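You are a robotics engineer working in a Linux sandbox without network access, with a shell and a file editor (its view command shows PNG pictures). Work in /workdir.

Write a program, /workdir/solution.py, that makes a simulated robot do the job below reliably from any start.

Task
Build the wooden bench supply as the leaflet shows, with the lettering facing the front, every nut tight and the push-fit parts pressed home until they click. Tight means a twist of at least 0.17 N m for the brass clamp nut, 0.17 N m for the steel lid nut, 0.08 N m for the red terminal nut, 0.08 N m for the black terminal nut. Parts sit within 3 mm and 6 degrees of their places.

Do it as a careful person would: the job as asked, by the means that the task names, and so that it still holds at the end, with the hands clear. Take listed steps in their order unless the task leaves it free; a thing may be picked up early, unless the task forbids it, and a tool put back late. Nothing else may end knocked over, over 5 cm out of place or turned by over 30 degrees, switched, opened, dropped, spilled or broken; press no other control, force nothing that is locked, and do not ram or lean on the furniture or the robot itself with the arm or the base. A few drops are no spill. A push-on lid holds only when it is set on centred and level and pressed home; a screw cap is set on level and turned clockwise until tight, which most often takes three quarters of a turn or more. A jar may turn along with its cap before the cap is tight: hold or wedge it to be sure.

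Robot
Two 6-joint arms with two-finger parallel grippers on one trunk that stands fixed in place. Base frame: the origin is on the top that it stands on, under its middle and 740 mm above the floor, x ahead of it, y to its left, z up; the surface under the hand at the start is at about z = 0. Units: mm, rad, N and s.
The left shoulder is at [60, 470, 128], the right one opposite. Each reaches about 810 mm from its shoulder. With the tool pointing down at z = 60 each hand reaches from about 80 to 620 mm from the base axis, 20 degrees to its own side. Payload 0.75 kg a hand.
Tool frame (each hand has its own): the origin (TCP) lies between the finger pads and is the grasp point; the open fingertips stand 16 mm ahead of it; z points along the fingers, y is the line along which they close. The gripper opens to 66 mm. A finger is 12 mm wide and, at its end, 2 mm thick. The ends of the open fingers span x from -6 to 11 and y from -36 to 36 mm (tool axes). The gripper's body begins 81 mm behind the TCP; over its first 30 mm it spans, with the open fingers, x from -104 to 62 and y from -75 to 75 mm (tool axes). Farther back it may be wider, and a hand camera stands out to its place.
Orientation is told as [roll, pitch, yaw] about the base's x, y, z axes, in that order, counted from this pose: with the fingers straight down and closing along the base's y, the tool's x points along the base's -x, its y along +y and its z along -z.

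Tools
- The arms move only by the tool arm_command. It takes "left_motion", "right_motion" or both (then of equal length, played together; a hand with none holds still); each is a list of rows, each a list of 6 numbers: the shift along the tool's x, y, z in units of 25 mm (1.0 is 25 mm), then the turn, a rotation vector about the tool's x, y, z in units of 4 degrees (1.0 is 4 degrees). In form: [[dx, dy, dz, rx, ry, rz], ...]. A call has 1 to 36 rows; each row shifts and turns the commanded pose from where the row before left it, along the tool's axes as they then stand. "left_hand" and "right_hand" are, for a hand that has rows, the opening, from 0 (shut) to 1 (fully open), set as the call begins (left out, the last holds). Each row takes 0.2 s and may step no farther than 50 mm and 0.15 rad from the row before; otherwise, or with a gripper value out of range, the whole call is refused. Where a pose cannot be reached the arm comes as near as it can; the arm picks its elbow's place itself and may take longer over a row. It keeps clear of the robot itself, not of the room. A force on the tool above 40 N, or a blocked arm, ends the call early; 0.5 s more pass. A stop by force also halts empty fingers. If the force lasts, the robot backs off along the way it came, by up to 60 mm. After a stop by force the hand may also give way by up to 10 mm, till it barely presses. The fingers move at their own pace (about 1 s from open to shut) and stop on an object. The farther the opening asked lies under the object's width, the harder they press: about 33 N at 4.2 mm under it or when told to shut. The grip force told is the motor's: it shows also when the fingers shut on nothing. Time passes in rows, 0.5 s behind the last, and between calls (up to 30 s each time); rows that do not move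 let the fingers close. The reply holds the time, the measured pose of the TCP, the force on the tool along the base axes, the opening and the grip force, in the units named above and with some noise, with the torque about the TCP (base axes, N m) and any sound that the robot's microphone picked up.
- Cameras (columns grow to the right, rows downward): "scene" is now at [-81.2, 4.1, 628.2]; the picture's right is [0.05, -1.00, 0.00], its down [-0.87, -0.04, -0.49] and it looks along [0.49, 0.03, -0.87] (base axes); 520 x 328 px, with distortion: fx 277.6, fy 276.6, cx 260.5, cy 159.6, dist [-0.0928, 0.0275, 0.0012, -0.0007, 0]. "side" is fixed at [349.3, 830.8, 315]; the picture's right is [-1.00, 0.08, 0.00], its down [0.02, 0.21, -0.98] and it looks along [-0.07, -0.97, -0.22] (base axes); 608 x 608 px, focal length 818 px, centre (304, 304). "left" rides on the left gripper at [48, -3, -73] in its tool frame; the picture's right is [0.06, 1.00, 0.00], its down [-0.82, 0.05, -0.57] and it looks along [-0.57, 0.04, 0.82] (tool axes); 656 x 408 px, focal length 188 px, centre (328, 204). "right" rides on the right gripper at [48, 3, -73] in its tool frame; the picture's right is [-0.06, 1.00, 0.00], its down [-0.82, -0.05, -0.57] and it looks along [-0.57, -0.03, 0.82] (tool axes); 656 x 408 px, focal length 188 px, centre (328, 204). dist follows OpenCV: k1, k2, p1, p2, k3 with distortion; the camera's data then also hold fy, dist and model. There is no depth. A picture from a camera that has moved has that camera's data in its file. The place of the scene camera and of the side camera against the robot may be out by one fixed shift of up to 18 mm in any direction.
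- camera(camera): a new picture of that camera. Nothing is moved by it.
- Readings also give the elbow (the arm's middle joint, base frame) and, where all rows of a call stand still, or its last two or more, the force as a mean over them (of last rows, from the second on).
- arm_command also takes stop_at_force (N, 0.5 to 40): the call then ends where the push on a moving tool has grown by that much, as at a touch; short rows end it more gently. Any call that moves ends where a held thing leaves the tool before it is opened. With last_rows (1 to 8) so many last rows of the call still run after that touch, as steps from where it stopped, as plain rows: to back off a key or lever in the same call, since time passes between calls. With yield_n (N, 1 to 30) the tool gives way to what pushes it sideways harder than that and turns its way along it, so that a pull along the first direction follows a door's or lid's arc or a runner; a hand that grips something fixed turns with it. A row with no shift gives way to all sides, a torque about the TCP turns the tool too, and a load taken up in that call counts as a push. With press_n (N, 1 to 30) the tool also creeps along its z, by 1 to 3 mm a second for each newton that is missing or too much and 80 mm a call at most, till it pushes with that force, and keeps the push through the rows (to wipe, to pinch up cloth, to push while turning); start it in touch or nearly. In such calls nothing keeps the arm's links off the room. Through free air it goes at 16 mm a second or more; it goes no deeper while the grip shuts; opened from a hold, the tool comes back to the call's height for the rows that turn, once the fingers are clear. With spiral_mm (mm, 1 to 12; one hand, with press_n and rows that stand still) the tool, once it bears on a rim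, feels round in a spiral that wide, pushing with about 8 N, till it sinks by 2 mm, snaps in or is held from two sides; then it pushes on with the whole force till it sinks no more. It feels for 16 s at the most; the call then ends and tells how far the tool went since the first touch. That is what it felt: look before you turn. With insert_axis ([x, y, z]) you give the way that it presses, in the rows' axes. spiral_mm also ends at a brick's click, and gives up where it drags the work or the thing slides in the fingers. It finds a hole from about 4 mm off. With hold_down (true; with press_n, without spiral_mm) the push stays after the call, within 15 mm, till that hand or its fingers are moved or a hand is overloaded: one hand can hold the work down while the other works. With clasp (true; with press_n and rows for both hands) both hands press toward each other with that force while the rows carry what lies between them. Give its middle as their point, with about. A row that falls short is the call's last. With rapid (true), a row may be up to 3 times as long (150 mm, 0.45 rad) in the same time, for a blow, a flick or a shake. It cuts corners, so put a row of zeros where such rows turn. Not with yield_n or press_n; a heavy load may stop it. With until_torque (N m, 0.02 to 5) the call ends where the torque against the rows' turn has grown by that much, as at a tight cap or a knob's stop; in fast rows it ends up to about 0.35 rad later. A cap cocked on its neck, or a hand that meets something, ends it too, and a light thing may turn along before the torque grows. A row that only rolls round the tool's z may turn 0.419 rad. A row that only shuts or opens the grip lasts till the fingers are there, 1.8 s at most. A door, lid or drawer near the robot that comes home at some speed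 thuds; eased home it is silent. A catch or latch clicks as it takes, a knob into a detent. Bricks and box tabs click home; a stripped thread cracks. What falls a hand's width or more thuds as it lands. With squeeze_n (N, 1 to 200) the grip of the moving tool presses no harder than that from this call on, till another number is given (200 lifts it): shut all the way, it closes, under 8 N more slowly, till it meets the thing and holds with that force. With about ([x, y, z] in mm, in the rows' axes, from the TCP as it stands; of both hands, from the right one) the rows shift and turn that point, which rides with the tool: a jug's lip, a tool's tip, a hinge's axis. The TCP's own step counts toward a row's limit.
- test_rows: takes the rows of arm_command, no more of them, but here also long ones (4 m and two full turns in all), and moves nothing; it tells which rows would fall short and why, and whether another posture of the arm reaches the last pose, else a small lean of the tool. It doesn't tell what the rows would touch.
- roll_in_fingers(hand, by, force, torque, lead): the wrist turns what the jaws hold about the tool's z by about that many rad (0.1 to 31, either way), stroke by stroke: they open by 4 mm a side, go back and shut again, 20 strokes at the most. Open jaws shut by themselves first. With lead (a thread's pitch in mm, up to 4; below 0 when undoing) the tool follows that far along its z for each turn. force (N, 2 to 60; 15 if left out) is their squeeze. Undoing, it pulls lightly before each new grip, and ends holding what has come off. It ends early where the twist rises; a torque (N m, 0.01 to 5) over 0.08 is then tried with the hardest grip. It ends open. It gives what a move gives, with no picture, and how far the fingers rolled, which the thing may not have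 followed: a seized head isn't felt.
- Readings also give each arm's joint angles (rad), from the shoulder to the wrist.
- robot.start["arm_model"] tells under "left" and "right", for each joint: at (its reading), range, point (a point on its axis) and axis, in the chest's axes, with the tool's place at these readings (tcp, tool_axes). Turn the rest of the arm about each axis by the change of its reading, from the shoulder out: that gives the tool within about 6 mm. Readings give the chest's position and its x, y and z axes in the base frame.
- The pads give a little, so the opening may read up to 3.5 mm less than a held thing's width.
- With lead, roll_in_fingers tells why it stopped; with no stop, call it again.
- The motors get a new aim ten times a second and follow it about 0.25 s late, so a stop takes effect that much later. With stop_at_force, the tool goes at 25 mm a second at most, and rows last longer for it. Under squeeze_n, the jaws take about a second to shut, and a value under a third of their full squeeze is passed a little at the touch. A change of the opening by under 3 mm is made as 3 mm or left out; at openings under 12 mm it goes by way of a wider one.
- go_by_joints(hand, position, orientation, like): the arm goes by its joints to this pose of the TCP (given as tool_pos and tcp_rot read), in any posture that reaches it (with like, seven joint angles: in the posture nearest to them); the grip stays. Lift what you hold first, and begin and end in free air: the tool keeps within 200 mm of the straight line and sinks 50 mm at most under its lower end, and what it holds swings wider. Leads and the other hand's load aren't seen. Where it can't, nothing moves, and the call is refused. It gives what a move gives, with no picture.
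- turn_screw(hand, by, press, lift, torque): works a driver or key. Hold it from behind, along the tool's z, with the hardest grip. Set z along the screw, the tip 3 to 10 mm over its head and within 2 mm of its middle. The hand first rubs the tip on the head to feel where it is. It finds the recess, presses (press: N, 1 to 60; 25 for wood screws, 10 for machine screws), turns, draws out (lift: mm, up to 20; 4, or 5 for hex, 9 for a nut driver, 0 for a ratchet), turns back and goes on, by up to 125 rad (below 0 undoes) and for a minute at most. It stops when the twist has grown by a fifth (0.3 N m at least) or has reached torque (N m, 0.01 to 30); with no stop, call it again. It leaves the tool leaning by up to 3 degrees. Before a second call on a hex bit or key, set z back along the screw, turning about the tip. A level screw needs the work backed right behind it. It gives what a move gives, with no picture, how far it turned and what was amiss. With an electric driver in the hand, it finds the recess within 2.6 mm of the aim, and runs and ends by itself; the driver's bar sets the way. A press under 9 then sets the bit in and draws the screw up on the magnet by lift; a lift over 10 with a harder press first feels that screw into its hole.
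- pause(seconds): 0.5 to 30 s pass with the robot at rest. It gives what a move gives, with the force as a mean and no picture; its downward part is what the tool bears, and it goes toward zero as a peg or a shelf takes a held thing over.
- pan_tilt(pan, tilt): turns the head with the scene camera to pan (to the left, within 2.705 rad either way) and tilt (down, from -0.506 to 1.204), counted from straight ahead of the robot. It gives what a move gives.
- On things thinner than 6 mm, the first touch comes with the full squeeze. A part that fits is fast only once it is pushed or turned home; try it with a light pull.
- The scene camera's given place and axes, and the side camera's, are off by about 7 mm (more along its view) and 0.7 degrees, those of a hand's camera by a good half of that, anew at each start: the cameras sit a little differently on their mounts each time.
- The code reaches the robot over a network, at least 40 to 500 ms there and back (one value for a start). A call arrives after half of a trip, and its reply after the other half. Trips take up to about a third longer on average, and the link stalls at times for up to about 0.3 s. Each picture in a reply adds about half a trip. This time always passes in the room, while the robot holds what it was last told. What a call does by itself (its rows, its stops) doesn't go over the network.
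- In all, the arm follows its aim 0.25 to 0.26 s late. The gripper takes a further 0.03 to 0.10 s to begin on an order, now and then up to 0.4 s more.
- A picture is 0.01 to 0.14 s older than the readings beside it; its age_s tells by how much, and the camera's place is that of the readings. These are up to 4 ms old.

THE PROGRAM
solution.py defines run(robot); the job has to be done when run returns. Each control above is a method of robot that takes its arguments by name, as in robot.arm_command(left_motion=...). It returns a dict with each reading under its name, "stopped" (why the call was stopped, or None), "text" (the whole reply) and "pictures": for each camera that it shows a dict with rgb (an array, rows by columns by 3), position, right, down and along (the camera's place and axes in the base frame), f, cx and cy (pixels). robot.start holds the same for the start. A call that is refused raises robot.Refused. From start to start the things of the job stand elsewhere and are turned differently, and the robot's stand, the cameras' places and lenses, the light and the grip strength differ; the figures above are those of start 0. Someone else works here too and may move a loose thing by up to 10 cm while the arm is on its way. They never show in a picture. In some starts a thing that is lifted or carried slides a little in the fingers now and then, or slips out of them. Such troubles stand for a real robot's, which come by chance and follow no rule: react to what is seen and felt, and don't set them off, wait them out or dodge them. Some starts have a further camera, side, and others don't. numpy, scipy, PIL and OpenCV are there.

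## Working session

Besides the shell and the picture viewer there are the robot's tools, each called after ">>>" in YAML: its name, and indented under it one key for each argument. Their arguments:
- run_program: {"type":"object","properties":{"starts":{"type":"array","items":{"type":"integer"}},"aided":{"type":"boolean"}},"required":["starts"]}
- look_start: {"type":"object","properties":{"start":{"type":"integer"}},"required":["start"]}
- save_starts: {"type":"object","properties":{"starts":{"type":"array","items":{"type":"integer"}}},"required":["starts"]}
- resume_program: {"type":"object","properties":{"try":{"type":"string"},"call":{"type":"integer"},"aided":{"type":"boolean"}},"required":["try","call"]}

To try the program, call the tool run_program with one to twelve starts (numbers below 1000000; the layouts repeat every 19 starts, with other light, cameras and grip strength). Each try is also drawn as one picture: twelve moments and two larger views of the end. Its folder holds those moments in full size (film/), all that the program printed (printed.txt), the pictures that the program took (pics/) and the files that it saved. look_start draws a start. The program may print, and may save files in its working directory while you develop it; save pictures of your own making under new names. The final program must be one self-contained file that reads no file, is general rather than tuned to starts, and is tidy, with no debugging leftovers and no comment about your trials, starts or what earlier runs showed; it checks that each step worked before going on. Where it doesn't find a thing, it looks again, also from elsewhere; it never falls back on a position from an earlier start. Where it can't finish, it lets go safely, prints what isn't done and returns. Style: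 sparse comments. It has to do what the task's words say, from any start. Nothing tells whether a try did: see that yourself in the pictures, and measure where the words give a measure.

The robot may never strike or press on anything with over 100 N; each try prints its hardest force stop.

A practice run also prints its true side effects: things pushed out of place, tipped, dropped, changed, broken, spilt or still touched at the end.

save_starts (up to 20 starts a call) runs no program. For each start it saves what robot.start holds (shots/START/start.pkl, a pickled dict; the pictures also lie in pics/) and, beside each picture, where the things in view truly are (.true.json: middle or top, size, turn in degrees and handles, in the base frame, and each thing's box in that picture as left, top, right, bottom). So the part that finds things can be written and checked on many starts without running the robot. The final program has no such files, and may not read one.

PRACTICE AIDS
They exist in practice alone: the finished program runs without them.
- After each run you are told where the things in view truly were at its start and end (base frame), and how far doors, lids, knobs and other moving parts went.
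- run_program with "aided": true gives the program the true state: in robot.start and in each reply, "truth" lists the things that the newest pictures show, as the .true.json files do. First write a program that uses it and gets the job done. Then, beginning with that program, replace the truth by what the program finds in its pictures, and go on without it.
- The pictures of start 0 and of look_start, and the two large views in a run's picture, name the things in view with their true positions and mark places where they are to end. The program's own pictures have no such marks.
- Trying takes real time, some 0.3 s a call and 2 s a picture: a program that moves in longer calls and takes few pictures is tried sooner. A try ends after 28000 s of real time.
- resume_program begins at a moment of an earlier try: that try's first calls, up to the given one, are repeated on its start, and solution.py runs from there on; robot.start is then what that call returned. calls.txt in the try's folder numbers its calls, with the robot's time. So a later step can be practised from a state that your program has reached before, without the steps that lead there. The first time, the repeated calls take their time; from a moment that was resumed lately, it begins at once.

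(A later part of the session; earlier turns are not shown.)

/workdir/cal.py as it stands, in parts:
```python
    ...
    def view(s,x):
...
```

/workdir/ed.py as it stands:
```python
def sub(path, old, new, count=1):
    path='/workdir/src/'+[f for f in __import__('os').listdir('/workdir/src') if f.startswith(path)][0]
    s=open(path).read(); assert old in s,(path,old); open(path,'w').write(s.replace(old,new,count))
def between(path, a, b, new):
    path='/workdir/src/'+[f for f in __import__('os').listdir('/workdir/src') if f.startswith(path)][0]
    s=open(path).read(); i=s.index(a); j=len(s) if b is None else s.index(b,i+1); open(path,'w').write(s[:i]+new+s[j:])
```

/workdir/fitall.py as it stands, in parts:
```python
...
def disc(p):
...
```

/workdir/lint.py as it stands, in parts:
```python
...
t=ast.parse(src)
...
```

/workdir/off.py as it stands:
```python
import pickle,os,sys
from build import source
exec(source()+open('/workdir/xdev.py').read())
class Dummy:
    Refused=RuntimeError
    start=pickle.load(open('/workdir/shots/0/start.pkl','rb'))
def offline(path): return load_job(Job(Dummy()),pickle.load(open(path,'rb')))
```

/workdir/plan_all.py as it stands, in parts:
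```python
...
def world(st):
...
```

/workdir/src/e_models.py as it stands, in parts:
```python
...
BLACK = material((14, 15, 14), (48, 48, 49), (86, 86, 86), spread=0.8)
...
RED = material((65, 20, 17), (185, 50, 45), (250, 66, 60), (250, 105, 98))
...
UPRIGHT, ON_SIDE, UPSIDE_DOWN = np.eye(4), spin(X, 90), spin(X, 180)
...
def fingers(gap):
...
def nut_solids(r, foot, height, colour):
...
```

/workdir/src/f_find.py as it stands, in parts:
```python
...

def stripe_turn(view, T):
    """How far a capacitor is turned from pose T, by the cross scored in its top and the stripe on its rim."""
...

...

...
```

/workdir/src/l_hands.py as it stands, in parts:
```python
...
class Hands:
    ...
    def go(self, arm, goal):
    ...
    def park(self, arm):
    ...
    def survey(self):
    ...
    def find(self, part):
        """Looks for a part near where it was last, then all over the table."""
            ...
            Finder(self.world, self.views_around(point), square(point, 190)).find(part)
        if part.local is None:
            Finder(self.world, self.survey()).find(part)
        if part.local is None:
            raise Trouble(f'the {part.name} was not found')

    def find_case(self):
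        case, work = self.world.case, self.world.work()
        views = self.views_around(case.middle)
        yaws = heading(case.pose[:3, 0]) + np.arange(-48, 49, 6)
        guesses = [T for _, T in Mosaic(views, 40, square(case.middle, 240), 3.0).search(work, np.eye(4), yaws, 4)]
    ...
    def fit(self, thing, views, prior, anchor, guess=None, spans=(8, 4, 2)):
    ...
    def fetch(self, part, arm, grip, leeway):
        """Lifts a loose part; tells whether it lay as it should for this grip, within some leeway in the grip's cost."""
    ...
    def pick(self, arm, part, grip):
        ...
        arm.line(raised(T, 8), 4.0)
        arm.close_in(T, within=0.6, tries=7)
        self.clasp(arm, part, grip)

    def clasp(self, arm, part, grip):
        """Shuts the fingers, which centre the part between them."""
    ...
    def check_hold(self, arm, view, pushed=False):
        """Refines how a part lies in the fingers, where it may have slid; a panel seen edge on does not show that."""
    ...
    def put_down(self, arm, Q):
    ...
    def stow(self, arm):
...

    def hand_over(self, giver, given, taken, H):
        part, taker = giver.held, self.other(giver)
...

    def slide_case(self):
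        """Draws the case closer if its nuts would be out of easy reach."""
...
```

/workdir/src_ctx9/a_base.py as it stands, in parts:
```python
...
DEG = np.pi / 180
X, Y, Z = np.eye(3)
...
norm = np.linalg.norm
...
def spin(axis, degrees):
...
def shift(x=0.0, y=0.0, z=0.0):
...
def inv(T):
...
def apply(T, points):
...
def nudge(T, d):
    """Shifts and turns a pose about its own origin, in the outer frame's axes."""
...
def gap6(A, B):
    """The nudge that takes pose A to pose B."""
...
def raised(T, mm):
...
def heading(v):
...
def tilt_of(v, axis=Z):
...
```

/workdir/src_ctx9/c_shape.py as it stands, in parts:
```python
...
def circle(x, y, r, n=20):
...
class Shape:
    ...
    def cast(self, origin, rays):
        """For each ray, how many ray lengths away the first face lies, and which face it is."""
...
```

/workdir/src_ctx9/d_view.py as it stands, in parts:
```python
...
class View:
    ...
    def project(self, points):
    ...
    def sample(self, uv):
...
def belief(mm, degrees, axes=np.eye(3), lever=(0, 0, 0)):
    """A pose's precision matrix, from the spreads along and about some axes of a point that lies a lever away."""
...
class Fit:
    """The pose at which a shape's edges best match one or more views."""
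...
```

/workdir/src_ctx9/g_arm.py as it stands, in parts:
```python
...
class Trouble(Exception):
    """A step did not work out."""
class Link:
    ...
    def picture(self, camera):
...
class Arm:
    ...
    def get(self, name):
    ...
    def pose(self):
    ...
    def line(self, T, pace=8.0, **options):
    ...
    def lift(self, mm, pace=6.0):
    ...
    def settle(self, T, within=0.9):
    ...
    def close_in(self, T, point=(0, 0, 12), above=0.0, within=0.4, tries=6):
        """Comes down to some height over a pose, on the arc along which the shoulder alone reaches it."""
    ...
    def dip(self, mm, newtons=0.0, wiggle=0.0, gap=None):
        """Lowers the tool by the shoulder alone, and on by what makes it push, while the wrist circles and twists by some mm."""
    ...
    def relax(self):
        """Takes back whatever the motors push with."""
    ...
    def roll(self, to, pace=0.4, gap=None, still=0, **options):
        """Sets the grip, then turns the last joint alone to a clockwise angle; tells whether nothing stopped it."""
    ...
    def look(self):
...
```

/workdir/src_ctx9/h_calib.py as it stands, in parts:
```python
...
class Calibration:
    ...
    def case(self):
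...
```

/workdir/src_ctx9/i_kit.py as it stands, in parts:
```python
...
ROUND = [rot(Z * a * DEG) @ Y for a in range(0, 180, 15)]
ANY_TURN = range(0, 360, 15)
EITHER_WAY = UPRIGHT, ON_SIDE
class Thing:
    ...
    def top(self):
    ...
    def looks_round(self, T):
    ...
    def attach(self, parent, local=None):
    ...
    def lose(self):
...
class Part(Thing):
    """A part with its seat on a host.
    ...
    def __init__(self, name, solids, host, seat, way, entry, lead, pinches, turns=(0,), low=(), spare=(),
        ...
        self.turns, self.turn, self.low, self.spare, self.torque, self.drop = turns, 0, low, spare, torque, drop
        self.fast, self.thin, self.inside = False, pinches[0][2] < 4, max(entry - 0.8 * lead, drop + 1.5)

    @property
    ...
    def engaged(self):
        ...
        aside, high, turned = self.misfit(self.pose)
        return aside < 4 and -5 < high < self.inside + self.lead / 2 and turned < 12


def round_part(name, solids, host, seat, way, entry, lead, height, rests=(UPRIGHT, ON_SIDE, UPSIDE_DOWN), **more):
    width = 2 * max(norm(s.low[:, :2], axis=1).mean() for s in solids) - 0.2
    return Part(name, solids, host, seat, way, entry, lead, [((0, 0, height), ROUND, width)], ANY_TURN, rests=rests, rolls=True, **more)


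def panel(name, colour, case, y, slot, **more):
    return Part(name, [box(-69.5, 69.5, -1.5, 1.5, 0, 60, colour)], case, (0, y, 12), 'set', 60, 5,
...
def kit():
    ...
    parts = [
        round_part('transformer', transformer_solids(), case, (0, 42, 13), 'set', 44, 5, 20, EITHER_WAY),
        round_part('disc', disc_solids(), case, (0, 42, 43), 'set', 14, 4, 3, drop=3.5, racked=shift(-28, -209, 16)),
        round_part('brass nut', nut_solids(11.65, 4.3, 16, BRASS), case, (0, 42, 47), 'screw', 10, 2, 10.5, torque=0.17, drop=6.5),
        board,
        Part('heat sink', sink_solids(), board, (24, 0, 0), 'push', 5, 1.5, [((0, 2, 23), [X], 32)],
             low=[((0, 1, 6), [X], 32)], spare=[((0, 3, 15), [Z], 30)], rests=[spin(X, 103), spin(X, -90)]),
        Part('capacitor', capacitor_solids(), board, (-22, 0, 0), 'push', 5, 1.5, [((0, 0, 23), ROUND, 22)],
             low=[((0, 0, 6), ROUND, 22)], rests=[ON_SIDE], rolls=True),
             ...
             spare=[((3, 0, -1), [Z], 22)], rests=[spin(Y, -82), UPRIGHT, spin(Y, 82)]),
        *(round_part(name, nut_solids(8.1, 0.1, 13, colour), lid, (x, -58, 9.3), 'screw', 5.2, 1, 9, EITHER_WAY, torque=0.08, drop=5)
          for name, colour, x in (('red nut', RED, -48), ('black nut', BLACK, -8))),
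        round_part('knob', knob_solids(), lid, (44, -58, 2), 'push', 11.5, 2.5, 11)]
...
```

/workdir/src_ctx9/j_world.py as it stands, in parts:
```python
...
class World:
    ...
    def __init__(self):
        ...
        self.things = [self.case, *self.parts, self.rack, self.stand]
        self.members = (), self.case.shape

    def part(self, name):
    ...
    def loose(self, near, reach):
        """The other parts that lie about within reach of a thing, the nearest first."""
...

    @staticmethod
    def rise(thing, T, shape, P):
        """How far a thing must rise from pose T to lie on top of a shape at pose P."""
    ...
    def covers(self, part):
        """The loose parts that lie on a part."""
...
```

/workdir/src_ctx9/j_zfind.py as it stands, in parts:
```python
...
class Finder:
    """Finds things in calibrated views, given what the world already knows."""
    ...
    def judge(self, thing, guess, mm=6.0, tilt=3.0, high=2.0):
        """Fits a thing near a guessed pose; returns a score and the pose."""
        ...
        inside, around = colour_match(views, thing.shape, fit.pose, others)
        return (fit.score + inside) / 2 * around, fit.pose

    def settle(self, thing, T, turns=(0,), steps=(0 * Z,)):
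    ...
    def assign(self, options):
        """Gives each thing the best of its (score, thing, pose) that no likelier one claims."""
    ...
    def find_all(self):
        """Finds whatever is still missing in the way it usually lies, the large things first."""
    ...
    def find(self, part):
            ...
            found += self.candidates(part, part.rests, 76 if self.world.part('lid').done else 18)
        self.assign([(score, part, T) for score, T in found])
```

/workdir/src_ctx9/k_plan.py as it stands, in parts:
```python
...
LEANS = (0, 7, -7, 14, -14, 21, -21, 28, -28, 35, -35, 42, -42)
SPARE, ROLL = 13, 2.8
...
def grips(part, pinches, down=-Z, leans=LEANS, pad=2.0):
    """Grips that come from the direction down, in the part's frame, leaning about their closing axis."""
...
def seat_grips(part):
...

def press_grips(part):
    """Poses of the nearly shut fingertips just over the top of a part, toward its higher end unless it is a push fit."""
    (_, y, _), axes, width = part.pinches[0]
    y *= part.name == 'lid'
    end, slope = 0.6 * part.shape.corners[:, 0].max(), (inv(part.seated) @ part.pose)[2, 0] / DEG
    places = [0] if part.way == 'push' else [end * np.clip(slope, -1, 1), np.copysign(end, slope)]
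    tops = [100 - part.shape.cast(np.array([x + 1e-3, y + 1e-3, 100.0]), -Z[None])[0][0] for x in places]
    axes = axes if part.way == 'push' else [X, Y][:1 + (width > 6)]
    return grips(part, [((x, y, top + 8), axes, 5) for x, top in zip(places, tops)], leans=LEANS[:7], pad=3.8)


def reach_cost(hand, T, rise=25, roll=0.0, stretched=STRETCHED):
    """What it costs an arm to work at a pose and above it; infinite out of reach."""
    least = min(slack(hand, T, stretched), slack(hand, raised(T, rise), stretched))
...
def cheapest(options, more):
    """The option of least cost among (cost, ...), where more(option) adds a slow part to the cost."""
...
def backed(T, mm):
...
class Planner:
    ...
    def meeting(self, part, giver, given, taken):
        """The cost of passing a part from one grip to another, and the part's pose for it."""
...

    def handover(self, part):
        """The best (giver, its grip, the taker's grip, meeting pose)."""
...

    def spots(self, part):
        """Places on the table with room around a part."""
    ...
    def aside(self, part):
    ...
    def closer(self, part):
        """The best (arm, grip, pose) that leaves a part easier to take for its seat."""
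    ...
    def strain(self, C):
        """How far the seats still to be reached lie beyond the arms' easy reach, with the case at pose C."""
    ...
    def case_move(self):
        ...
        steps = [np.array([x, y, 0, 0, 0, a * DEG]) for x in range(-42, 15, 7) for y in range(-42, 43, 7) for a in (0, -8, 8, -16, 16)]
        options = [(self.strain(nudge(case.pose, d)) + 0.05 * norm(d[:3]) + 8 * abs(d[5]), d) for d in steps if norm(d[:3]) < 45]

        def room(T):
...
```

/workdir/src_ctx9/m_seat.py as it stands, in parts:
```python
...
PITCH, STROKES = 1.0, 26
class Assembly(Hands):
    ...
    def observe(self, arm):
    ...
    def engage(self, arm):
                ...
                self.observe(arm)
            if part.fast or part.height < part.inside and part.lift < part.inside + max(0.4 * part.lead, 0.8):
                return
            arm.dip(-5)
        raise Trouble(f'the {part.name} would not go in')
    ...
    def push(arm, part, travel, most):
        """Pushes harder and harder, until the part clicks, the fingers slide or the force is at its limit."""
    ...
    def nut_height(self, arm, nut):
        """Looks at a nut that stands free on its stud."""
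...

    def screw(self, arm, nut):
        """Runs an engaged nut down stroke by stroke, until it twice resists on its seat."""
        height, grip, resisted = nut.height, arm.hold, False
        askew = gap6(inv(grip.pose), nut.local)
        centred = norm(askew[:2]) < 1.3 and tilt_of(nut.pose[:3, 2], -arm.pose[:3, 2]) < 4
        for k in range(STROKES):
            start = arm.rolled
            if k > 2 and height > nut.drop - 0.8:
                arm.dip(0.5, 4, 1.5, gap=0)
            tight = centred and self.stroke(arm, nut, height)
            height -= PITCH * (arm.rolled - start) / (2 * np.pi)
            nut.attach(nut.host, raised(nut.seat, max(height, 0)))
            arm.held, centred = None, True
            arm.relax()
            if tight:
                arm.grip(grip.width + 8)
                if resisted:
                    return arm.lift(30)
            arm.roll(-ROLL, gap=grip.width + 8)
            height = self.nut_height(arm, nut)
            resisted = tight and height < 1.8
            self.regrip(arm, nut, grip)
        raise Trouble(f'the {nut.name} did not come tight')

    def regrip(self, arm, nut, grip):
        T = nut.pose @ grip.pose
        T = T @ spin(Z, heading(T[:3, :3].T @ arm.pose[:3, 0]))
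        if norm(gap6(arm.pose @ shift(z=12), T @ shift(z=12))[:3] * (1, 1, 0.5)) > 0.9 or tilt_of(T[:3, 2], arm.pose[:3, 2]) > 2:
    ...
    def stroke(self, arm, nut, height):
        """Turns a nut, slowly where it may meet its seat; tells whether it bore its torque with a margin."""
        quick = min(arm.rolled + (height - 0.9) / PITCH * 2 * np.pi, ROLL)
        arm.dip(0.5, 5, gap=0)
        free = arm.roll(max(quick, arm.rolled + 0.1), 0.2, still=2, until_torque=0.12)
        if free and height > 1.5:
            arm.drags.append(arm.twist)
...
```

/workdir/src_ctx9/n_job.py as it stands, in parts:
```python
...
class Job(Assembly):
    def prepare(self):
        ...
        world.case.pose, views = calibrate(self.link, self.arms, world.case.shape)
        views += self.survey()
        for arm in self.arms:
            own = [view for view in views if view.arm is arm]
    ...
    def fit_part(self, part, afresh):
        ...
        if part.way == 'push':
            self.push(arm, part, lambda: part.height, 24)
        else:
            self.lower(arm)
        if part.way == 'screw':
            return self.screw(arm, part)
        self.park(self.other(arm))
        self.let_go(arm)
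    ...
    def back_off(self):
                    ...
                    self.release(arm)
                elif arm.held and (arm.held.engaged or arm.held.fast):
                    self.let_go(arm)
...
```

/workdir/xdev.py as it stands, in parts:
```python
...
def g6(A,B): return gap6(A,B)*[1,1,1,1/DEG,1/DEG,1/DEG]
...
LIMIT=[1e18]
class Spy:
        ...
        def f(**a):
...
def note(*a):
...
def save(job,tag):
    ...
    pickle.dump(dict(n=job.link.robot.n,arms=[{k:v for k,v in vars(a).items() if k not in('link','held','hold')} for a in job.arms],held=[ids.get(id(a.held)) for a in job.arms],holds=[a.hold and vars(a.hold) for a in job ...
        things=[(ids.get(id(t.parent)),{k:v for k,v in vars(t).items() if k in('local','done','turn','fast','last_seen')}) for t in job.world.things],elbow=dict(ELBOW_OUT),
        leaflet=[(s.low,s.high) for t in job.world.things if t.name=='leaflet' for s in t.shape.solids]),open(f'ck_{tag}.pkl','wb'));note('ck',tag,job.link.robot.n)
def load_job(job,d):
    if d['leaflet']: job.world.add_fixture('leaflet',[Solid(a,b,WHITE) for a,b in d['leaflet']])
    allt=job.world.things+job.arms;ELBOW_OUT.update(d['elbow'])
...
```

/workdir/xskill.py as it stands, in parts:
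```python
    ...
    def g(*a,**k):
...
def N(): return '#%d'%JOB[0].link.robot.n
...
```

```bash
cd /workdir && python3 - <<'E'
from ed import *
# kit
sub('i_',"""board, (24, 0, 0), 'push', 5, 1.5,""","""board, (24, 0, 0), 'push', 5, 3,""")
sub('i_',"""board, (-22, 0, 0), 'push', 5, 1.5,""","""board, (-22, 0, 0), 'push', 5, 3,""")
sub('i_',"""        self.fast, self.thin, self.inside = False, pinches[0][2] < 4, max(entry - 0.8 * lead, drop + 1.5)
""","""        self.thin, self.inside = pinches[0][2] < 4, max(entry - 0.8 * lead, drop + 1.5)
        self.fast, self.resisted = False, 0
""")
sub('i_',"""        return aside < 4 and -5 < high < self.inside + self.lead / 2 and turned < 12
""","""        return aside < 4 and -5 < high < self.inside + self.lead / 2 and turned < 12

    @property
    def entered(self):
        \"\"\"Whether it is so deep that it stays when let go.\"\"\"
        return self.fast or self.engaged and self.height < self.inside and self.lift < self.inside + max(0.4 * self.lead, 0.8)
""")
between('i_',"def round_part","def panel(",'''def round_part(name, solids, host, seat, way, entry, lead, *heights, rests=(UPRIGHT, ON_SIDE, UPSIDE_DOWN), **more):
    width = 2 * max(norm(s.low[:, :2], axis=1).mean() for s in solids) - 0.2
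    pinches = [((0, 0, height), ROUND, width) for height in heights]
    return Part(name, solids, host, seat, way, entry, lead, pinches, ANY_TURN, rests=rests, rolls=True, **more)


''')
sub('i_',"44, 5, 20, EITHER_WAY)","44, 5, 20, rests=EITHER_WAY)")
sub('i_',"'set', 14, 4, 3, drop=3.5","'set', 14, 4, 3, 5.2, drop=3.5")
sub('i_',"""        *(round_part(name, nut_solids(8.1, 0.1, 13, colour), lid, (x, -58, 9.3), 'screw', 5.2, 1, 9, EITHER_WAY, torque=0.08, drop=5)
          for name, colour, x in (('red nut', RED, -48), ('black nut', BLACK, -8))),""","""        *(round_part(name, nut_solids(8.1, 0.1, 13, colour), lid, (x, -58, 9.3), 'screw', 5.2, 1, 9, rests=EITHER_WAY,
                     torque=0.08, drop=5) for name, colour, x in (('red nut', RED, -48), ('black nut', BLACK, -8))),""")
# bore
sub('f_',"def stripe_turn(",'''def shows_bore(views, point):
    """Whether a level face is much darker at a point than around it."""
    rings = point + np.array([np.c_[circle(0, 0, r, 8), np.zeros(8)] for r in (0.8, 1.6, 6.5)])
    lights = [view.sample(view.project(rings)).mean(2) for view in views]
    return np.median([light[:2].min() / (np.median(light[2]) + 1) for light in lights]) < 0.6


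def stripe_turn(''')
sub('j_z',"""        return (fit.score + inside) / 2 * around, fit.pose
""","""        score, top = (fit.score + inside) / 2 * around, apply(fit.pose, thing.shape.middle) + 8 * Z
        if thing.name in ('lid nut', 'knob') and thing.looks_round(fit.pose) and top[2] < 50:
            bored = thing.name == 'lid nut' or fit.pose[2, 2] < 0
            score *= 1 if shows_bore(views, top) == bored else 0.4
        return score, fit.pose
""")
sub('j_z',"""        self.assign([(score, part, T) for score, T in found])""","""        alike = [p.middle for p in self.world.alike(part)]
        self.assign([(score, part, T) for score, T in found if all(norm(apply(T, part.shape.middle) - m) > 10 for m in alike)])""")
sub('j_w',"""    @staticmethod
    def rise(""","""    def alike(self, part):
        \"\"\"The other parts of about its size whose places are known.\"\"\"
        return [p for p in self.parts if p is not part and p.local is not None and abs(p.shape.radius - part.shape.radius) < 4]

    @staticmethod
    def rise(""")
sub('j_w',"""        self.members = (), self.case.shape
""","""        self.members, self.case_start = ((), self.case.shape), None
""")
sub('n_',"""        views += self.survey()
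""","""        world.case_start = world.case.pose
        views += self.survey()
""")
sub('k_',"""        options = [(self.strain(nudge(case.pose, d)) + 0.05 * norm(d[:3]) + 8 * abs(d[5]), d) for d in steps if norm(d[:3]) < 45]
""","""        before = gap6(self.world.case_start, case.pose)
        steps = [d for d in steps if not d.any() or norm((before + d)[:2]) < 40 and abs(before[5] + d[5]) < 20 * DEG]
        options = [(self.strain(nudge(case.pose, d)) + 0.05 * norm(d[:3]) + 8 * abs(d[5]), d) for d in steps]
""")
between('k_',"def press_grips","def reach_cost",'''def press_grips(part):
    """Poses of the nearly shut fingertips just over the top of a part, toward its higher end unless it is a push fit."""
    (_, y, _), axes, width = part.pinches[0]
    slope = (inv(part.seated) @ part.pose)[2] / DEG
    y = {'lid': y, 'board': 11 * np.clip(slope[1] / 2, -1, 1)}.get(part.name, 0)
    end = 0.6 * part.shape.corners[:, 0].max()
    places = [0] if part.way == 'push' else [end * np.clip(slope[0], -1, 1), np.copysign(end, slope[0])]
    tops = [100 - part.shape.cast(np.array([x + 1e-3, y + 1e-3, 100.0]), -Z[None])[0][0] for x in places]
    axes = axes if part.way == 'push' else [X, Y][:1 + (width > 6)]
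    return grips(part, [((x, y, top + 8), axes, 5) for x, top in zip(places, tops)], leans=LEANS[:7], pad=3.8)


''')
sub('l_',"""        if part.local is None:
            Finder(self.world, self.survey()).find(part)
""","""        if part.local is None:
            finder = Finder(self.world, self.survey())
            finder.find(part)
            if part.local is None:
                for other in self.world.alike(part):
                    if other.parent is None:
                        other.lose()
                finder.find_all()
""")
sub('l_',"""        arm.close_in(T, within=0.6, tries=7)
""","""        arm.close_in(T, within=0.6, tries=7)
        if apply(T, (0, 0, 16.5))[2] < 1.2:
            arm.dip(1.5, 1.5)
""")
sub('m_',"""            if part.fast or part.height < part.inside and part.lift < part.inside + max(0.4 * part.lead, 0.8):
                return
""","""            if part.engaged and not part.entered and part.height < part.entry - 1.2:
                arm.dip(2, 8, 1.5)
                self.observe(arm)
            if part.entered:
                return
""")
between('m_',"    def screw(","    def regrip(",'''    def screw(self, arm, nut):
        """Runs an engaged nut down stroke by stroke, until it resists on its seat again and again."""
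        height, grip, halted = nut.height, arm.hold, False
        askew = gap6(inv(grip.pose), nut.local)
        centred = norm(askew[:2]) < 1.3 and tilt_of(nut.pose[:3, 2], -arm.pose[:3, 2]) < 4
        for k in range(STROKES):
            start = arm.rolled
            try:
                if k > 2 and height > nut.drop - 0.8 and not halted:
                    arm.dip(0.5, 4, 1.5, gap=0)
                tight = centred and self.stroke(arm, nut, 0 if halted else height)
            finally:
                height -= PITCH * (arm.rolled - start) / (2 * np.pi)
                nut.attach(nut.host, raised(nut.seat, max(height, 0)))
                arm.held = None
            halted, centred, nut.resisted = centred and arm.rolled < ROLL - 0.35, True, tight * (nut.resisted + 1)
            arm.relax()
            if tight:
                arm.grip(grip.width + 8)
                if nut.resisted > 1 and height < 2.6 or nut.resisted > 2 and height < 4:
                    return arm.lift(30)
            arm.roll(-ROLL, gap=grip.width + 8)
            height = self.nut_height(arm, nut)
            self.regrip(arm, nut, grip)
        raise Trouble(f'the {nut.name} did not come tight')

''')
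sub('m_',"(height - 0.9) / PITCH","(height - 1.6) / PITCH")
sub('m_',"if free and height > 1.5:","if free and height > 2.1:")
sub('n_',"""            self.push(arm, part, lambda: part.height, 24)
""","""            self.push(arm, part, lambda: part.height, 24)
            if not part.fast:
                self.observe(arm)
            if not part.entered:
                raise Trouble(f'the {part.name} stood beside its place')
""")
sub('n_',"elif arm.held and (arm.held.engaged or arm.held.fast):","elif arm.held and (arm.held.entered or arm.held.engaged and arm.held.way == 'screw'):")
E
sed -i "s/    if d\['leaflet'\]: job.world.add_fixture/    job.world.case_start=d.get('start',d['things'][0][1]['local'])\n    if d['leaflet']: job.world.add_fixture/; s/elbow=dict(ELBOW_OUT),/elbow=dict(ELBOW_OUT),start=job.world.case_start,/" xdev.py
cat dall.sh det.py pall.sh plan_all.py | head -80
```

```text
cd /workdir; export OMP_NUM_THREADS=1 OPENBLAS_NUM_THREADS=1; (python3 det.py 2 3 8 10 13 16 19 > v/d1.txt 2>&1 & python3 det.py 23 24 25 28 30 33 > v/d2.txt 2>&1; wait); cat v/d1.txt v/d2.txt
from data import *
import sys,types
exec(open('xdev.py').read())
np.set_printoptions(precision=2,suppress=True,linewidth=170)
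def truth_world(tr):
    W=World();W.case.pose=tpose([t for t in tr if 'case' in t['name']][0]);from_truth(types.SimpleNamespace(world=W),tr);return W
def detect(st):
    V,tr,C=survey_data(st);TW=truth_world(tr);W=World();W.case.pose=TW.case.pose if C is None else C;t0=time.time()
    for v in V:
        if not hasattr(v,'tool'): v.tool,v.gap=v.pose@inv(frame((48,3 if v.hand=='right' else -3,-73),np.c_[[-.06*SIDE[v.hand],1,0],[-.82,-.05*SIDE[v.hand],-.57],[-.57,-.035*SIDE[v.hand],.82]])),66
    L=leaflet_solids(Mosaic(V,0));W.add_fixture('leaflet',L);F=Finder(W,V);F.find_all();o=[]
    for t in [W.rack]+W.parts:
        if t.local is None: o.append(t.name.upper()+' MISSING');continue
        U=[u for u in TW.things if u.name==t.name and u.local is not None]
        if not U: o.append('%s %.2f@%d,%d'%(t.name[:3],t.score,*t.middle[:2]));continue
        u=min(U,key=lambda u:norm(u.middle-t.middle));d=norm(u.middle-t.middle);a=norm(rotvec(inv(u.pose)@t.pose))/DEG*(t.turns is not ANY_TURN)
        o.append('%s %.2f'%(t.name[:4],t.score)+(' !!%.0f/%.0f'%(d,a) if d>11 or a>8 else ''))
    print(st,'leaf',L[0].low[[0,2],:2].ravel()[[0,1,3]],'wall',wall_distance(V),' '.join(o),'%.0fs'%(time.time()-t0),flush=True)
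    return W,TW,V,F
if __name__=='__main__':
    for st in list(map(int,sys.argv[1:])) or STS: detect(st)
cd /workdir; export OMP_NUM_THREADS=1 OPENBLAS_NUM_THREADS=1; (python3 plan_all.py 0 1 2 3 4 5 6 7 8 9 > v/d1.txt 2>&1 & python3 plan_all.py 10 11 12 13 14 15 16 17 18 > v/d2.txt 2>&1; wait); cat v/d1.txt v/d2.txt
from data import *
import sys,types
exec(open('xdev.py').read())
class A:
    def __init__(s,h): s.hand=h
def world(st):
    W=World();tr={}
    for f in sorted(glob.glob(f'shots/{st}/pics/*.true.json')):
        for t in json.load(open(f))['things']: tr[(t['name'],tuple(t['centre']))]=t
    tr=list(tr.values());W.case.pose=tpose([t for t in tr if 'case' in t['name']][0]);from_truth(types.SimpleNamespace(world=W),tr);return W
if __name__=='__main__':
  for st in map(int,sys.argv[1:]):
    W=world(st);ELBOW_OUT['right']=25 if W.case.pose[1,3]>10 else 75 if W.case.pose[1,3]>-40 else 125;P=Planner(W,[A(h) for h in SIDE]);out=[];t0=time.time()
    m=P.case_move();out.append('strain %.0f'%P.strain(W.case.pose))
    if m: out.append('-> %.0f %s'%(P.strain(m[2]),g6(W.case.pose,m[2])[[0,1,5]].round()));W.case.pose=m[2]
    for p in W.parts:
        if p.local is None: 
            if 'nut' not in p.name or 'lid' in p.name: out.append(p.name+':?')
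        else:
            s=''
            for k in range(4):
                c,b=P.direct(p)
                if b: s+='%s%.0f'%(b[0].hand[0],c);break
                if p.low:
                    c,b=P.handover(p)
                    if b: s+='H%s%.0f'%(b[0].hand[0],c);break
                c,b=P.closer(p) if p.rests else (0,None)
                if not b: s+='FAIL';break
                s+='%s%s%.0f'%('U' if tilt_of(b[2][:3,2])<30 else 'S',b[0].hand[0],c);p.pose=b[2]
            out.append(p.name[:4]+':'+s)
        p.attach(p.host,p.seat);p.done=True
    print(st,' '.join(out),'%.0fs'%(time.time()-t0),flush=True)
```

```bash
cd /workdir && python3 - <<'E'
from ed import *
between('k_',"    def handover(","    def spots(",'''    def handover(self, part, picks=None):
        """The best (giver, its grip, the taker's grip, meeting pose), among some (cost, giver, grip)."""
        finals = self.finals(part, 8)
        picks = picks or self.picks(part, part.pose, grips(part, part.low, -part.pose[2, :3]), 14)
        options = [(a + b, giver, given, taken) for a, giver, given in picks for b, taker, taken in finals if taker is not giver]
        cost, best = cheapest(options, lambda *option: self.meeting(part, *option)[0])
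        return cost, best and (*best, self.meeting(part, *best)[1])

    def parting(self, disc, board):
        """The best (arm, its grip on the board, the other's grip on the disc, meeting pose) for pulling the two apart."""
        x, y, _ = (inv(board.pose) @ disc.pose)[:3, 3]
        out = board.pose[:3, 1] * y if abs(y) - 21 > abs(x) - 52 else board.pose[:3, 0] * x
        disc.pose = disc.pose @ spin(Z, heading(out @ disc.pose[:3, :3]))
        options = []
        for cost, arm, grip in self.picks(board, board.pose, grips(board, board.pinches), 12):
            given = copy.copy(grip)
            given.pose = inv(disc.pose) @ board.pose @ grip.pose
            cost += 3 * (1 - abs(given.pose[0, 1]))
            options += [(cost, arm, given, taken, grip) for taken in grips(disc, [((16.5, 0, 1.1), [Z], 2.2)], -X, (0,), 3.8)]
        best = cheapest(options, lambda *option: self.meeting(disc, *option[:3])[0])[1]
        return best and (best[0], best[3], best[2], self.meeting(disc, *best[:3])[1])

''')
between('l_',"    def hand_over(","    def slide_case(",'''    def meet(self, giver, part, taken, H):
        """Brings a carried part to pose H and grips it there with the other hand too."""
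        taker = self.other(giver)
        self.go(giver, H @ inv(part.local))
        self.check_hold(giver, giver.look())
        taker.grip(taken.opening)
        self.go(taker, backed(part.pose @ taken.pose, 50))
        P, held = part.pose, part.local
        others = [(fingers(round(giver.gap)), giver.pose)] + [(giver.held.shape, giver.held.pose)] * (giver.held is not part)
        for back in (20, 0):
            view = taker.look()
            fit = max((Fit(part.shape, [view], shift(*d) @ P, belief(3, 1.5), others, anchor=P)
                       for d in 4 * np.array([0 * X, X, -X, Y, -Y, Z, -Z])), key=lambda f: f.score)
            P = fit.pose
            taker.line(backed(P @ taken.pose, back), 4.0)
        taker.settle(P @ taken.pose)
        part.pose = P
        try:
            self.clasp(taker, part, taken)
        except Trouble:
            part.local = held
            taker.line(backed(taker.pose, 50), 6.0)
            raise
        return taker

    def hand_over(self, giver, given, taken, H):
        taker = self.meet(giver, giver.held, taken, H)
        giver.held = None
        giver.relax()
        giver.grip(given.opening)
        giver.line(backed(giver.pose, 50), 6.0)
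        self.park(giver)
        self.check_hold(taker, taker.look())

    def unwedge(self, disc, board, leeway):
        """Pulls the disc out of the board's edge, with one hand on each."""
        plan = self.planner.parting(disc, board)
        if not plan:
            raise Trouble('the disc is wedged in the board')
        giver, grip, taken, H = plan
        if self.fetch(board, giver, grip, leeway):
            disc.attach(giver, board.local @ inv(board.last_seen) @ disc.pose)
            self.rock_out(self.meet(giver, disc, taken, H))

    def rock_out(self, arm):
        start = arm.pose
        for k in range(1, 9):
            arm.line(backed(start, 5 * k - 12) @ spin(X, 8 * (-1) ** k) @ shift(z=-12), 3.0, free=False)

    def take(self, part):
        """Gets a part into a hand with a grip that can seat it, by way of the other hand or the table if need be."""
        planner = self.planner
        if not planner.finals(part, 1):
            raise Trouble(f'the seat of the {part.name} is out of reach')
        for leeway in range(2, 32, 3):
            for arm in sorted(self.arms, key=lambda arm: arm.held is part):
                if arm.held is part and arm.hold in seat_grips(part):
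                    return arm
                passing = arm.held is part and planner.handover(part, [(0, arm, arm.hold)])[1]
                if passing:
                    self.hand_over(*passing)
                    return self.other(arm)
                if arm.held:
                    self.stow(arm)
            if part.local is None:
                self.find(part)
            blockers = self.world.covers(part)
            direct = not blockers and planner.direct(part)[1]
            passing = not blockers and not direct and part.low and planner.handover(part)[1]
            if direct or passing:
                self.fetch(part, *(direct or passing[:2]), leeway)
            elif self.world.wedged(part):
                self.unwedge(part, self.world.part('board'), leeway)
            else:
                self.rearrange(part, blockers, leeway)
        raise Trouble(f'the {part.name} could not be taken')

    def rearrange(self, part, blockers, leeway):
        """Lays a part down anew, or else what is in its way."""
        moved, plan = part, not blockers and part.rests and self.planner.closer(part)[1]
        for blocker in blockers or self.world.loose(part, 40.0):
            if not plan and blocker.rests:
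                moved, plan = blocker, self.planner.aside(blocker)[1]
        if not plan:
            part.lose()
            raise Trouble(f'no grip was found for the {part.name}')
        if self.fetch(moved, *plan[:2], leeway):
            self.put_down(plan[0], plan[2])

''')
sub('j_w',"""    @staticmethod
    def rooms(""","""    def wedged(self, part):
        \"\"\"Whether this is the disc, with the board's edge caught on its hub.\"\"\"
        board = self.part('board')
        if part.name != 'disc' or board.local is None:
            return False
        x, y, z = (inv(board.pose) @ part.pose)[:3, 3]
        return abs(x) < 60 and abs(y) < 29 and -5.2 < z < 0

    @staticmethod
    def rooms(""")
E
cat > e10.py <<'E'
def tr2(job):
    r=job.link.robot;r.camera(camera='scene');U={t['name'][:7]:t for t in r.truth if 'disc' in t['name'] or 'board' in t['name']}
    if len(U)<2: return list(U)
    a,b=U['steel c'],U['green r'];return '%.1f'%norm(np.array(a['centre'])-b['centre']),a['tilt'],b['tilt']
def rock_out(job,arm):
    save(job,'both');start=arm.pose;g=job.other(arm);g0=g.pose
    def rep(tag): note(N(),tag,'moved',g6(np.eye(4),inv(start)@arm.pose),'giver',g6(g0,g.pose)[:3],'F',(arm.get('ft_force')@arm.pose[:3,:3]).round(),'T',(arm.get('wrist_torque')@arm.pose[:3,:3]*100).round(),arm.get('finger_gap'),g.get('finger_gap'),tr2(job))
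    rep('clasped')
    for k in(1,2): arm.line(backed(start,4*k),3.0,free=False);rep('pull')
    for k in range(2,14):
        arm.line(backed(start,min(4*k,12+2*k)-12)@spin(X,min(4*k,20)*(-1)**k)@shift(z=-12),3.0,free=False);rep('rock');job.link.picture(arm.hand)
    arm.line(backed(start,60),4.0);rep('out')
Job.rock_out=rock_out
def run(robot):
    job=begin(robot);LIMIT[0]=time.time()+900
    p=job.world.parts[1];say('wedged',job.world.wedged(p),(inv(job.world.part('board').pose)@p.pose)[:3,3] if p.local is not None else None)
    try:
        arm=job.take(p);say('held',arm.hand);job.stow(arm);job.take(p);say('taken from the table')
    except Exception as e: say(N(),type(e).__name__,e,'' if isinstance(e,(Trouble,Overtime)) else traceback.format_exc()[-400:])
E
python3 build.py xdev.py xskill.py e10.py; python3 lint.py
cat > t.py <<'E'
from off import *
import time
job=offline('runs/036_start77/ck_prep.pkl');W=job.world;d,b=W.part('disc'),W.part('board')
print(W.wedged(d),(inv(b.pose)@d.pose)[:3,3],[p.name for p in W.covers(d)])
t0=time.time();plan=job.planner.parting(d,b);print(time.time()-t0,plan and (plan[0].hand,plan[1].pose.round(2),plan[2].pose.round(2),plan[3].round(2)))
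arm=job.other(plan[0]);h=job.planner.handover(d,[(0,arm,plan[2])]);print(h[0],h[1] and h[1][2].pose.round(2))
d.pose=shift(200,-100,0);print(job.planner.direct(d)[0]);d.pose=shift(250,400,0);c,g=job.planner.direct(d);print(c,g and g[1].point)
E
python3 t.py; bash dall.sh | cut -c1-260
```

```text
undefined []
unused ['run']
long [141] lines 2464
True [  8.4 -16.2  -2.7] ['board']
0.12199950218200684 ('left', array([[  1.,  -0.,   0.,  -2.],
       [ -0.,  -1.,   0., -11.],
       [  0.,  -0.,  -1.,  22.],
       [  0.,   0.,   0.,   1.]]), array([[ 0. ,  0. , -1. , 28.5],
       [-1. ,  0. ,  0. ,  3.8],
       [ 0. ,  1. ,  0. ,  1.1],
       [ 0. ,  0. ,  0. ,  1. ]]), array([[  0. ,   0.8,  -0.6, 240. ],
       [ -0.8,   0.4,   0.5,   0. ],
       [  0.6,   0.4,   0.7, 215. ],
       [  0. ,   0. ,   0. ,   1. ]]))
0.10925988839523185 [[-1.  0.  0.  2.]
 [ 0.  1.  0.  0.]
 [ 0.  0. -1. 15.]
 [ 0.  0.  0.  1.]]
2.837378692620148
3.042409983920944 [0.  0.  5.2]
Traceback (most recent call last):
  File "/workdir/det.py", line 21, in <module>
    for st in list(map(int,sys.argv[1:])) or STS: detect(st)
                                                  ~~~~~~^^^^
  File "/workdir/det.py", line 17, in detect
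    o.append('%s %.2f'%(t.name[:4],t.score)+(' !!%.0f/%.0f'%(d,a) if d>11 or a>8 else ''))
                                   ^^^^^^^
AttributeError: 'Thing' object has no attribute 'score'
Traceback (most recent call last):
  File "/workdir/det.py", line 21, in <module>
    for st in list(map(int,sys.argv[1:])) or STS: detect(st)
                                                  ~~~~~~^^^^
  File "/workdir/det.py", line 17, in detect
    o.append('%s %.2f'%(t.name[:4],t.score)+(' !!%.0f/%.0f'%(d,a) if d>11 or a>8 else ''))
                                   ^^^^^^^
AttributeError: 'Thing' object has no attribute 'score'
```

```bash
cd /workdir && python3 - <<'E'
s=open('det.py').read()
s=s.replace("    for t in [W.rack]+W.parts:\n","    for t in [W.rack]+W.parts:\n        if t.local is not None: t.score=F.judge(t,t.pose)[0]\n")
s=s.replace("o.append('%s %.2f'%(t.name[:4],t.score)+(' !!%.0f/%.0f'%(d,a) if d>11 or a>8 else ''))","(d>11 or a>8 or t.score<.4 or t.name in('lid nut','knob')) and o.append('%s %.2f'%(t.name[:4],t.score)+(' !!%.0f/%.0f'%(d,a) if d>11 or a>8 else ''))")
open('det.py','w').write(s)
E
bash dall.sh | sed 's/leaf.*wall [0-9.]*//' | cut -c1-200; ls resume.txt
```

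```text
2  heat 0.63 !!10/14 lid  0.64 lid  0.52 red 0.48@219,-86 bla 0.67@294,-301 knob 0.77 29s
3  capa 0.50 !!9/11 lid  0.67 lid  0.64 red 0.57@159,-75 bla 0.70@206,-181 knob 0.64 30s
8  lid  0.61 lid  0.58 volt 0.55 !!12/5 red 0.52@331,-252 bla 0.76@146,-302 knob 0.64 28s
10  lid  0.67 lid  0.56 red 0.47@117,-184 bla 0.59@252,-268 knob 0.68 26s
13  lid  0.67 lid  0.63 red 0.50@177,-132 bla 0.77@197,-259 knob 0.78 27s
16  lid  0.55 lid  0.55 red 0.44@299,-236 bla 0.63@187,-178 knob 0.70 28s
19  boar 0.60 !!12/11 lid  0.58 lid  0.57 red 0.49@180,-175 bla 0.72@111,-290 knob 0.70 28s
23  boar 0.65 !!12/11 capa 0.56 !!4/10 lid  0.67 LID NUT MISSING red 0.49@258,-176 bla 0.81@178,-336 knob 0.81 28s
24  lid  0.54 lid  0.48 red 0.48@162,-171 bla 0.71@137,-224 knob 0.61 29s
25  lid  0.67 lid  0.62 red 0.44@304,-179 bla 0.75@182,-310 knob 0.68 29s
28  lid  0.58 lid  0.57 red 0.52@90,-66 bla 0.70@125,-241 knob 0.72 26s
30  back 0.32 lid  0.57 lid  0.60 red 0.47@238,-291 bla 0.72@176,-255 knob 0.82 25s
33  lid  0.64 lid  0.54 red 0.50@125,-233 bla 0.64@236,-330 knob 0.70 28s
ls: cannot access 'resume.txt': No such file or directory
```

>>> run_program:
  starts: [96,89]
  aided: true

```text
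start 96: the program ran to its end; ended at 219 s after 142 calls; force stops 0; side effects: ws board is still touched; picture: runs/037_start96/film.png
truly, at the start (base frame, mm): plywood supply case middle [221.0, 48.0, 46.0], turned -84.0 degrees; ring transformer middle [334.0, 398.0, 15.0], turned -108.0 degrees; steel clamp disc middle [189.0, 278.0, 18.0], turned -88.0 degrees; green regulator board middle [173.0, 269.0, 26.0], turned 94.0 degrees; cream front panel middle [399.0, 258.0, 36.0], turned -88.0 degrees; black back panel middle [444.0, 259.0, 36.0], turned -88.0 degrees; plywood supply lid middle [325.0, -145.0, 17.0], turned -100.0 degrees; brass clamp nut middle [248.0, 161.0, 8.0], turned -90.0 degrees; blue smoothing capacitor middle [388.0, 64.0, 11.0], turned -18.0 degrees; finned heat sink middle [507.0, 304.0, 9.0], turned 140.0 degrees; steel lid nut middle [381.0, 157.0, 8.0], turned 78.0 degrees; steel lid nut middle [355.0, -11.0, 8.0], turned -7.0 degrees; black panel voltmeter middle [140.0, -73.0, 12.0], turned -20.0 degrees; red rocker switch middle [342.0, 91.0, 8.0], turned -105.0 degrees; blue charging outlet middle [232.0, -329.0, 8.0], turned -15.0 degrees; white voltage knob middle [73.0, -171.0, 9.0], turned -177.0 degrees
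truly, at the end (base frame, mm): plywood supply case middle [221.0, 48.0, 46.0], turned -84.0 degrees; ring transformer middle [334.0, 398.0, 15.0], turned -108.0 degrees; steel clamp disc middle [232.0, -1.0, 218.0], turned -156.0 degrees; green regulator board middle [220.0, 13.0, 208.0], turned 25.0 degrees; cream front panel middle [399.0, 258.0, 36.0], turned -88.0 degrees; black back panel middle [444.0, 259.0, 36.0], turned -88.0 degrees; plywood supply lid middle [325.0, -145.0, 17.0], turned -100.0 degrees; brass clamp nut middle [248.0, 161.0, 8.0], turned -90.0 degrees; blue smoothing capacitor middle [388.0, 64.0, 11.0], turned -18.0 degrees; finned heat sink middle [507.0, 304.0, 9.0], turned 140.0 degrees; steel lid nut middle [381.0, 157.0, 8.0], turned 78.0 degrees; steel lid nut middle [355.0, -11.0, 8.0], turned -7.0 degrees; black panel voltmeter middle [140.0, -73.0, 12.0], turned -20.0 degrees; red rocker switch middle [342.0, 91.0, 8.0], turned -105.0 degrees; blue charging outlet middle [232.0, -329.0, 8.0], turned -15.0 degrees; white voltage knob middle [73.0, -171.0, 9.0], turned -177.0 degrees
wedged True [  8.7 -16.2  -2.9]
#142 Trouble the disc slipped out of the fingers

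start 89: the program ran to its end; ended at 291 s after 156 calls; force stops 0; side effects: ws board is still touched; picture: runs/037_start89/film.png
truly, at the start (base frame, mm): plywood supply case middle [249.0, -5.0, 46.0], turned -95.0 degrees; ring transformer middle [48.0, 103.0, 15.0], turned -171.0 degrees; steel clamp disc middle [223.0, 221.0, 18.0], turned -90.0 degrees; green regulator board middle [247.0, 243.0, 25.0], turned -1.0 degrees; cream front panel middle [433.0, 194.0, 36.0], turned -90.0 degrees; black back panel middle [478.0, 194.0, 36.0], turned -90.0 degrees; plywood supply lid middle [348.0, -276.0, 17.0], turned -64.0 degrees; brass clamp nut middle [370.0, 12.0, 8.0], turned -91.0 degrees; blue smoothing capacitor middle [121.0, 219.0, 11.0], turned 61.0 degrees; finned heat sink middle [389.0, 298.0, 9.0], turned 49.0 degrees; steel lid nut middle [394.0, 55.0, 8.0], turned 14.0 degrees; steel lid nut middle [406.0, -30.0, 8.0], turned 156.0 degrees; black panel voltmeter middle [87.0, -241.0, 12.0], turned 76.0 degrees; red rocker switch middle [475.0, -90.0, 8.0], turned -77.0 degrees; blue charging outlet middle [117.0, -38.0, 8.0], turned 82.0 degrees; white voltage knob middle [114.0, -142.0, 9.0], turned -36.0 degrees
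truly, at the end (base frame, mm): plywood supply case middle [249.0, -5.0, 46.0], turned -95.0 degrees; ring transformer middle [48.0, 103.0, 15.0], turned -171.0 degrees; steel clamp disc middle [237.0, -5.0, 221.0], turned -139.0 degrees; green regulator board middle [269.0, 4.0, 219.0], turned -24.0 degrees; cream front panel middle [433.0, 194.0, 36.0], turned -90.0 degrees; black back panel middle [478.0, 194.0, 36.0], turned -90.0 degrees; plywood supply lid middle [348.0, -276.0, 17.0], turned -64.0 degrees; brass clamp nut middle [370.0, 12.0, 8.0], turned -91.0 degrees; blue smoothing capacitor middle [121.0, 219.0, 11.0], turned 61.0 degrees; finned heat sink middle [389.0, 298.0, 9.0], turned 49.0 degrees; steel lid nut middle [394.0, 55.0, 8.0], turned 14.0 degrees; steel lid nut middle [406.0, -30.0, 8.0], turned 156.0 degrees; black panel voltmeter middle [87.0, -241.0, 12.0], turned 76.0 degrees; red rocker switch middle [475.0, -90.0, 8.0], turned -77.0 degrees; blue charging outlet middle [117.0, -38.0, 8.0], turned 82.0 degrees; white voltage knob middle [114.0, -142.0, 9.0], turned -36.0 degrees
wedged True [-23.5 -22.3  -2.9]
#156 Trouble the disc slipped out of the fingers
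```

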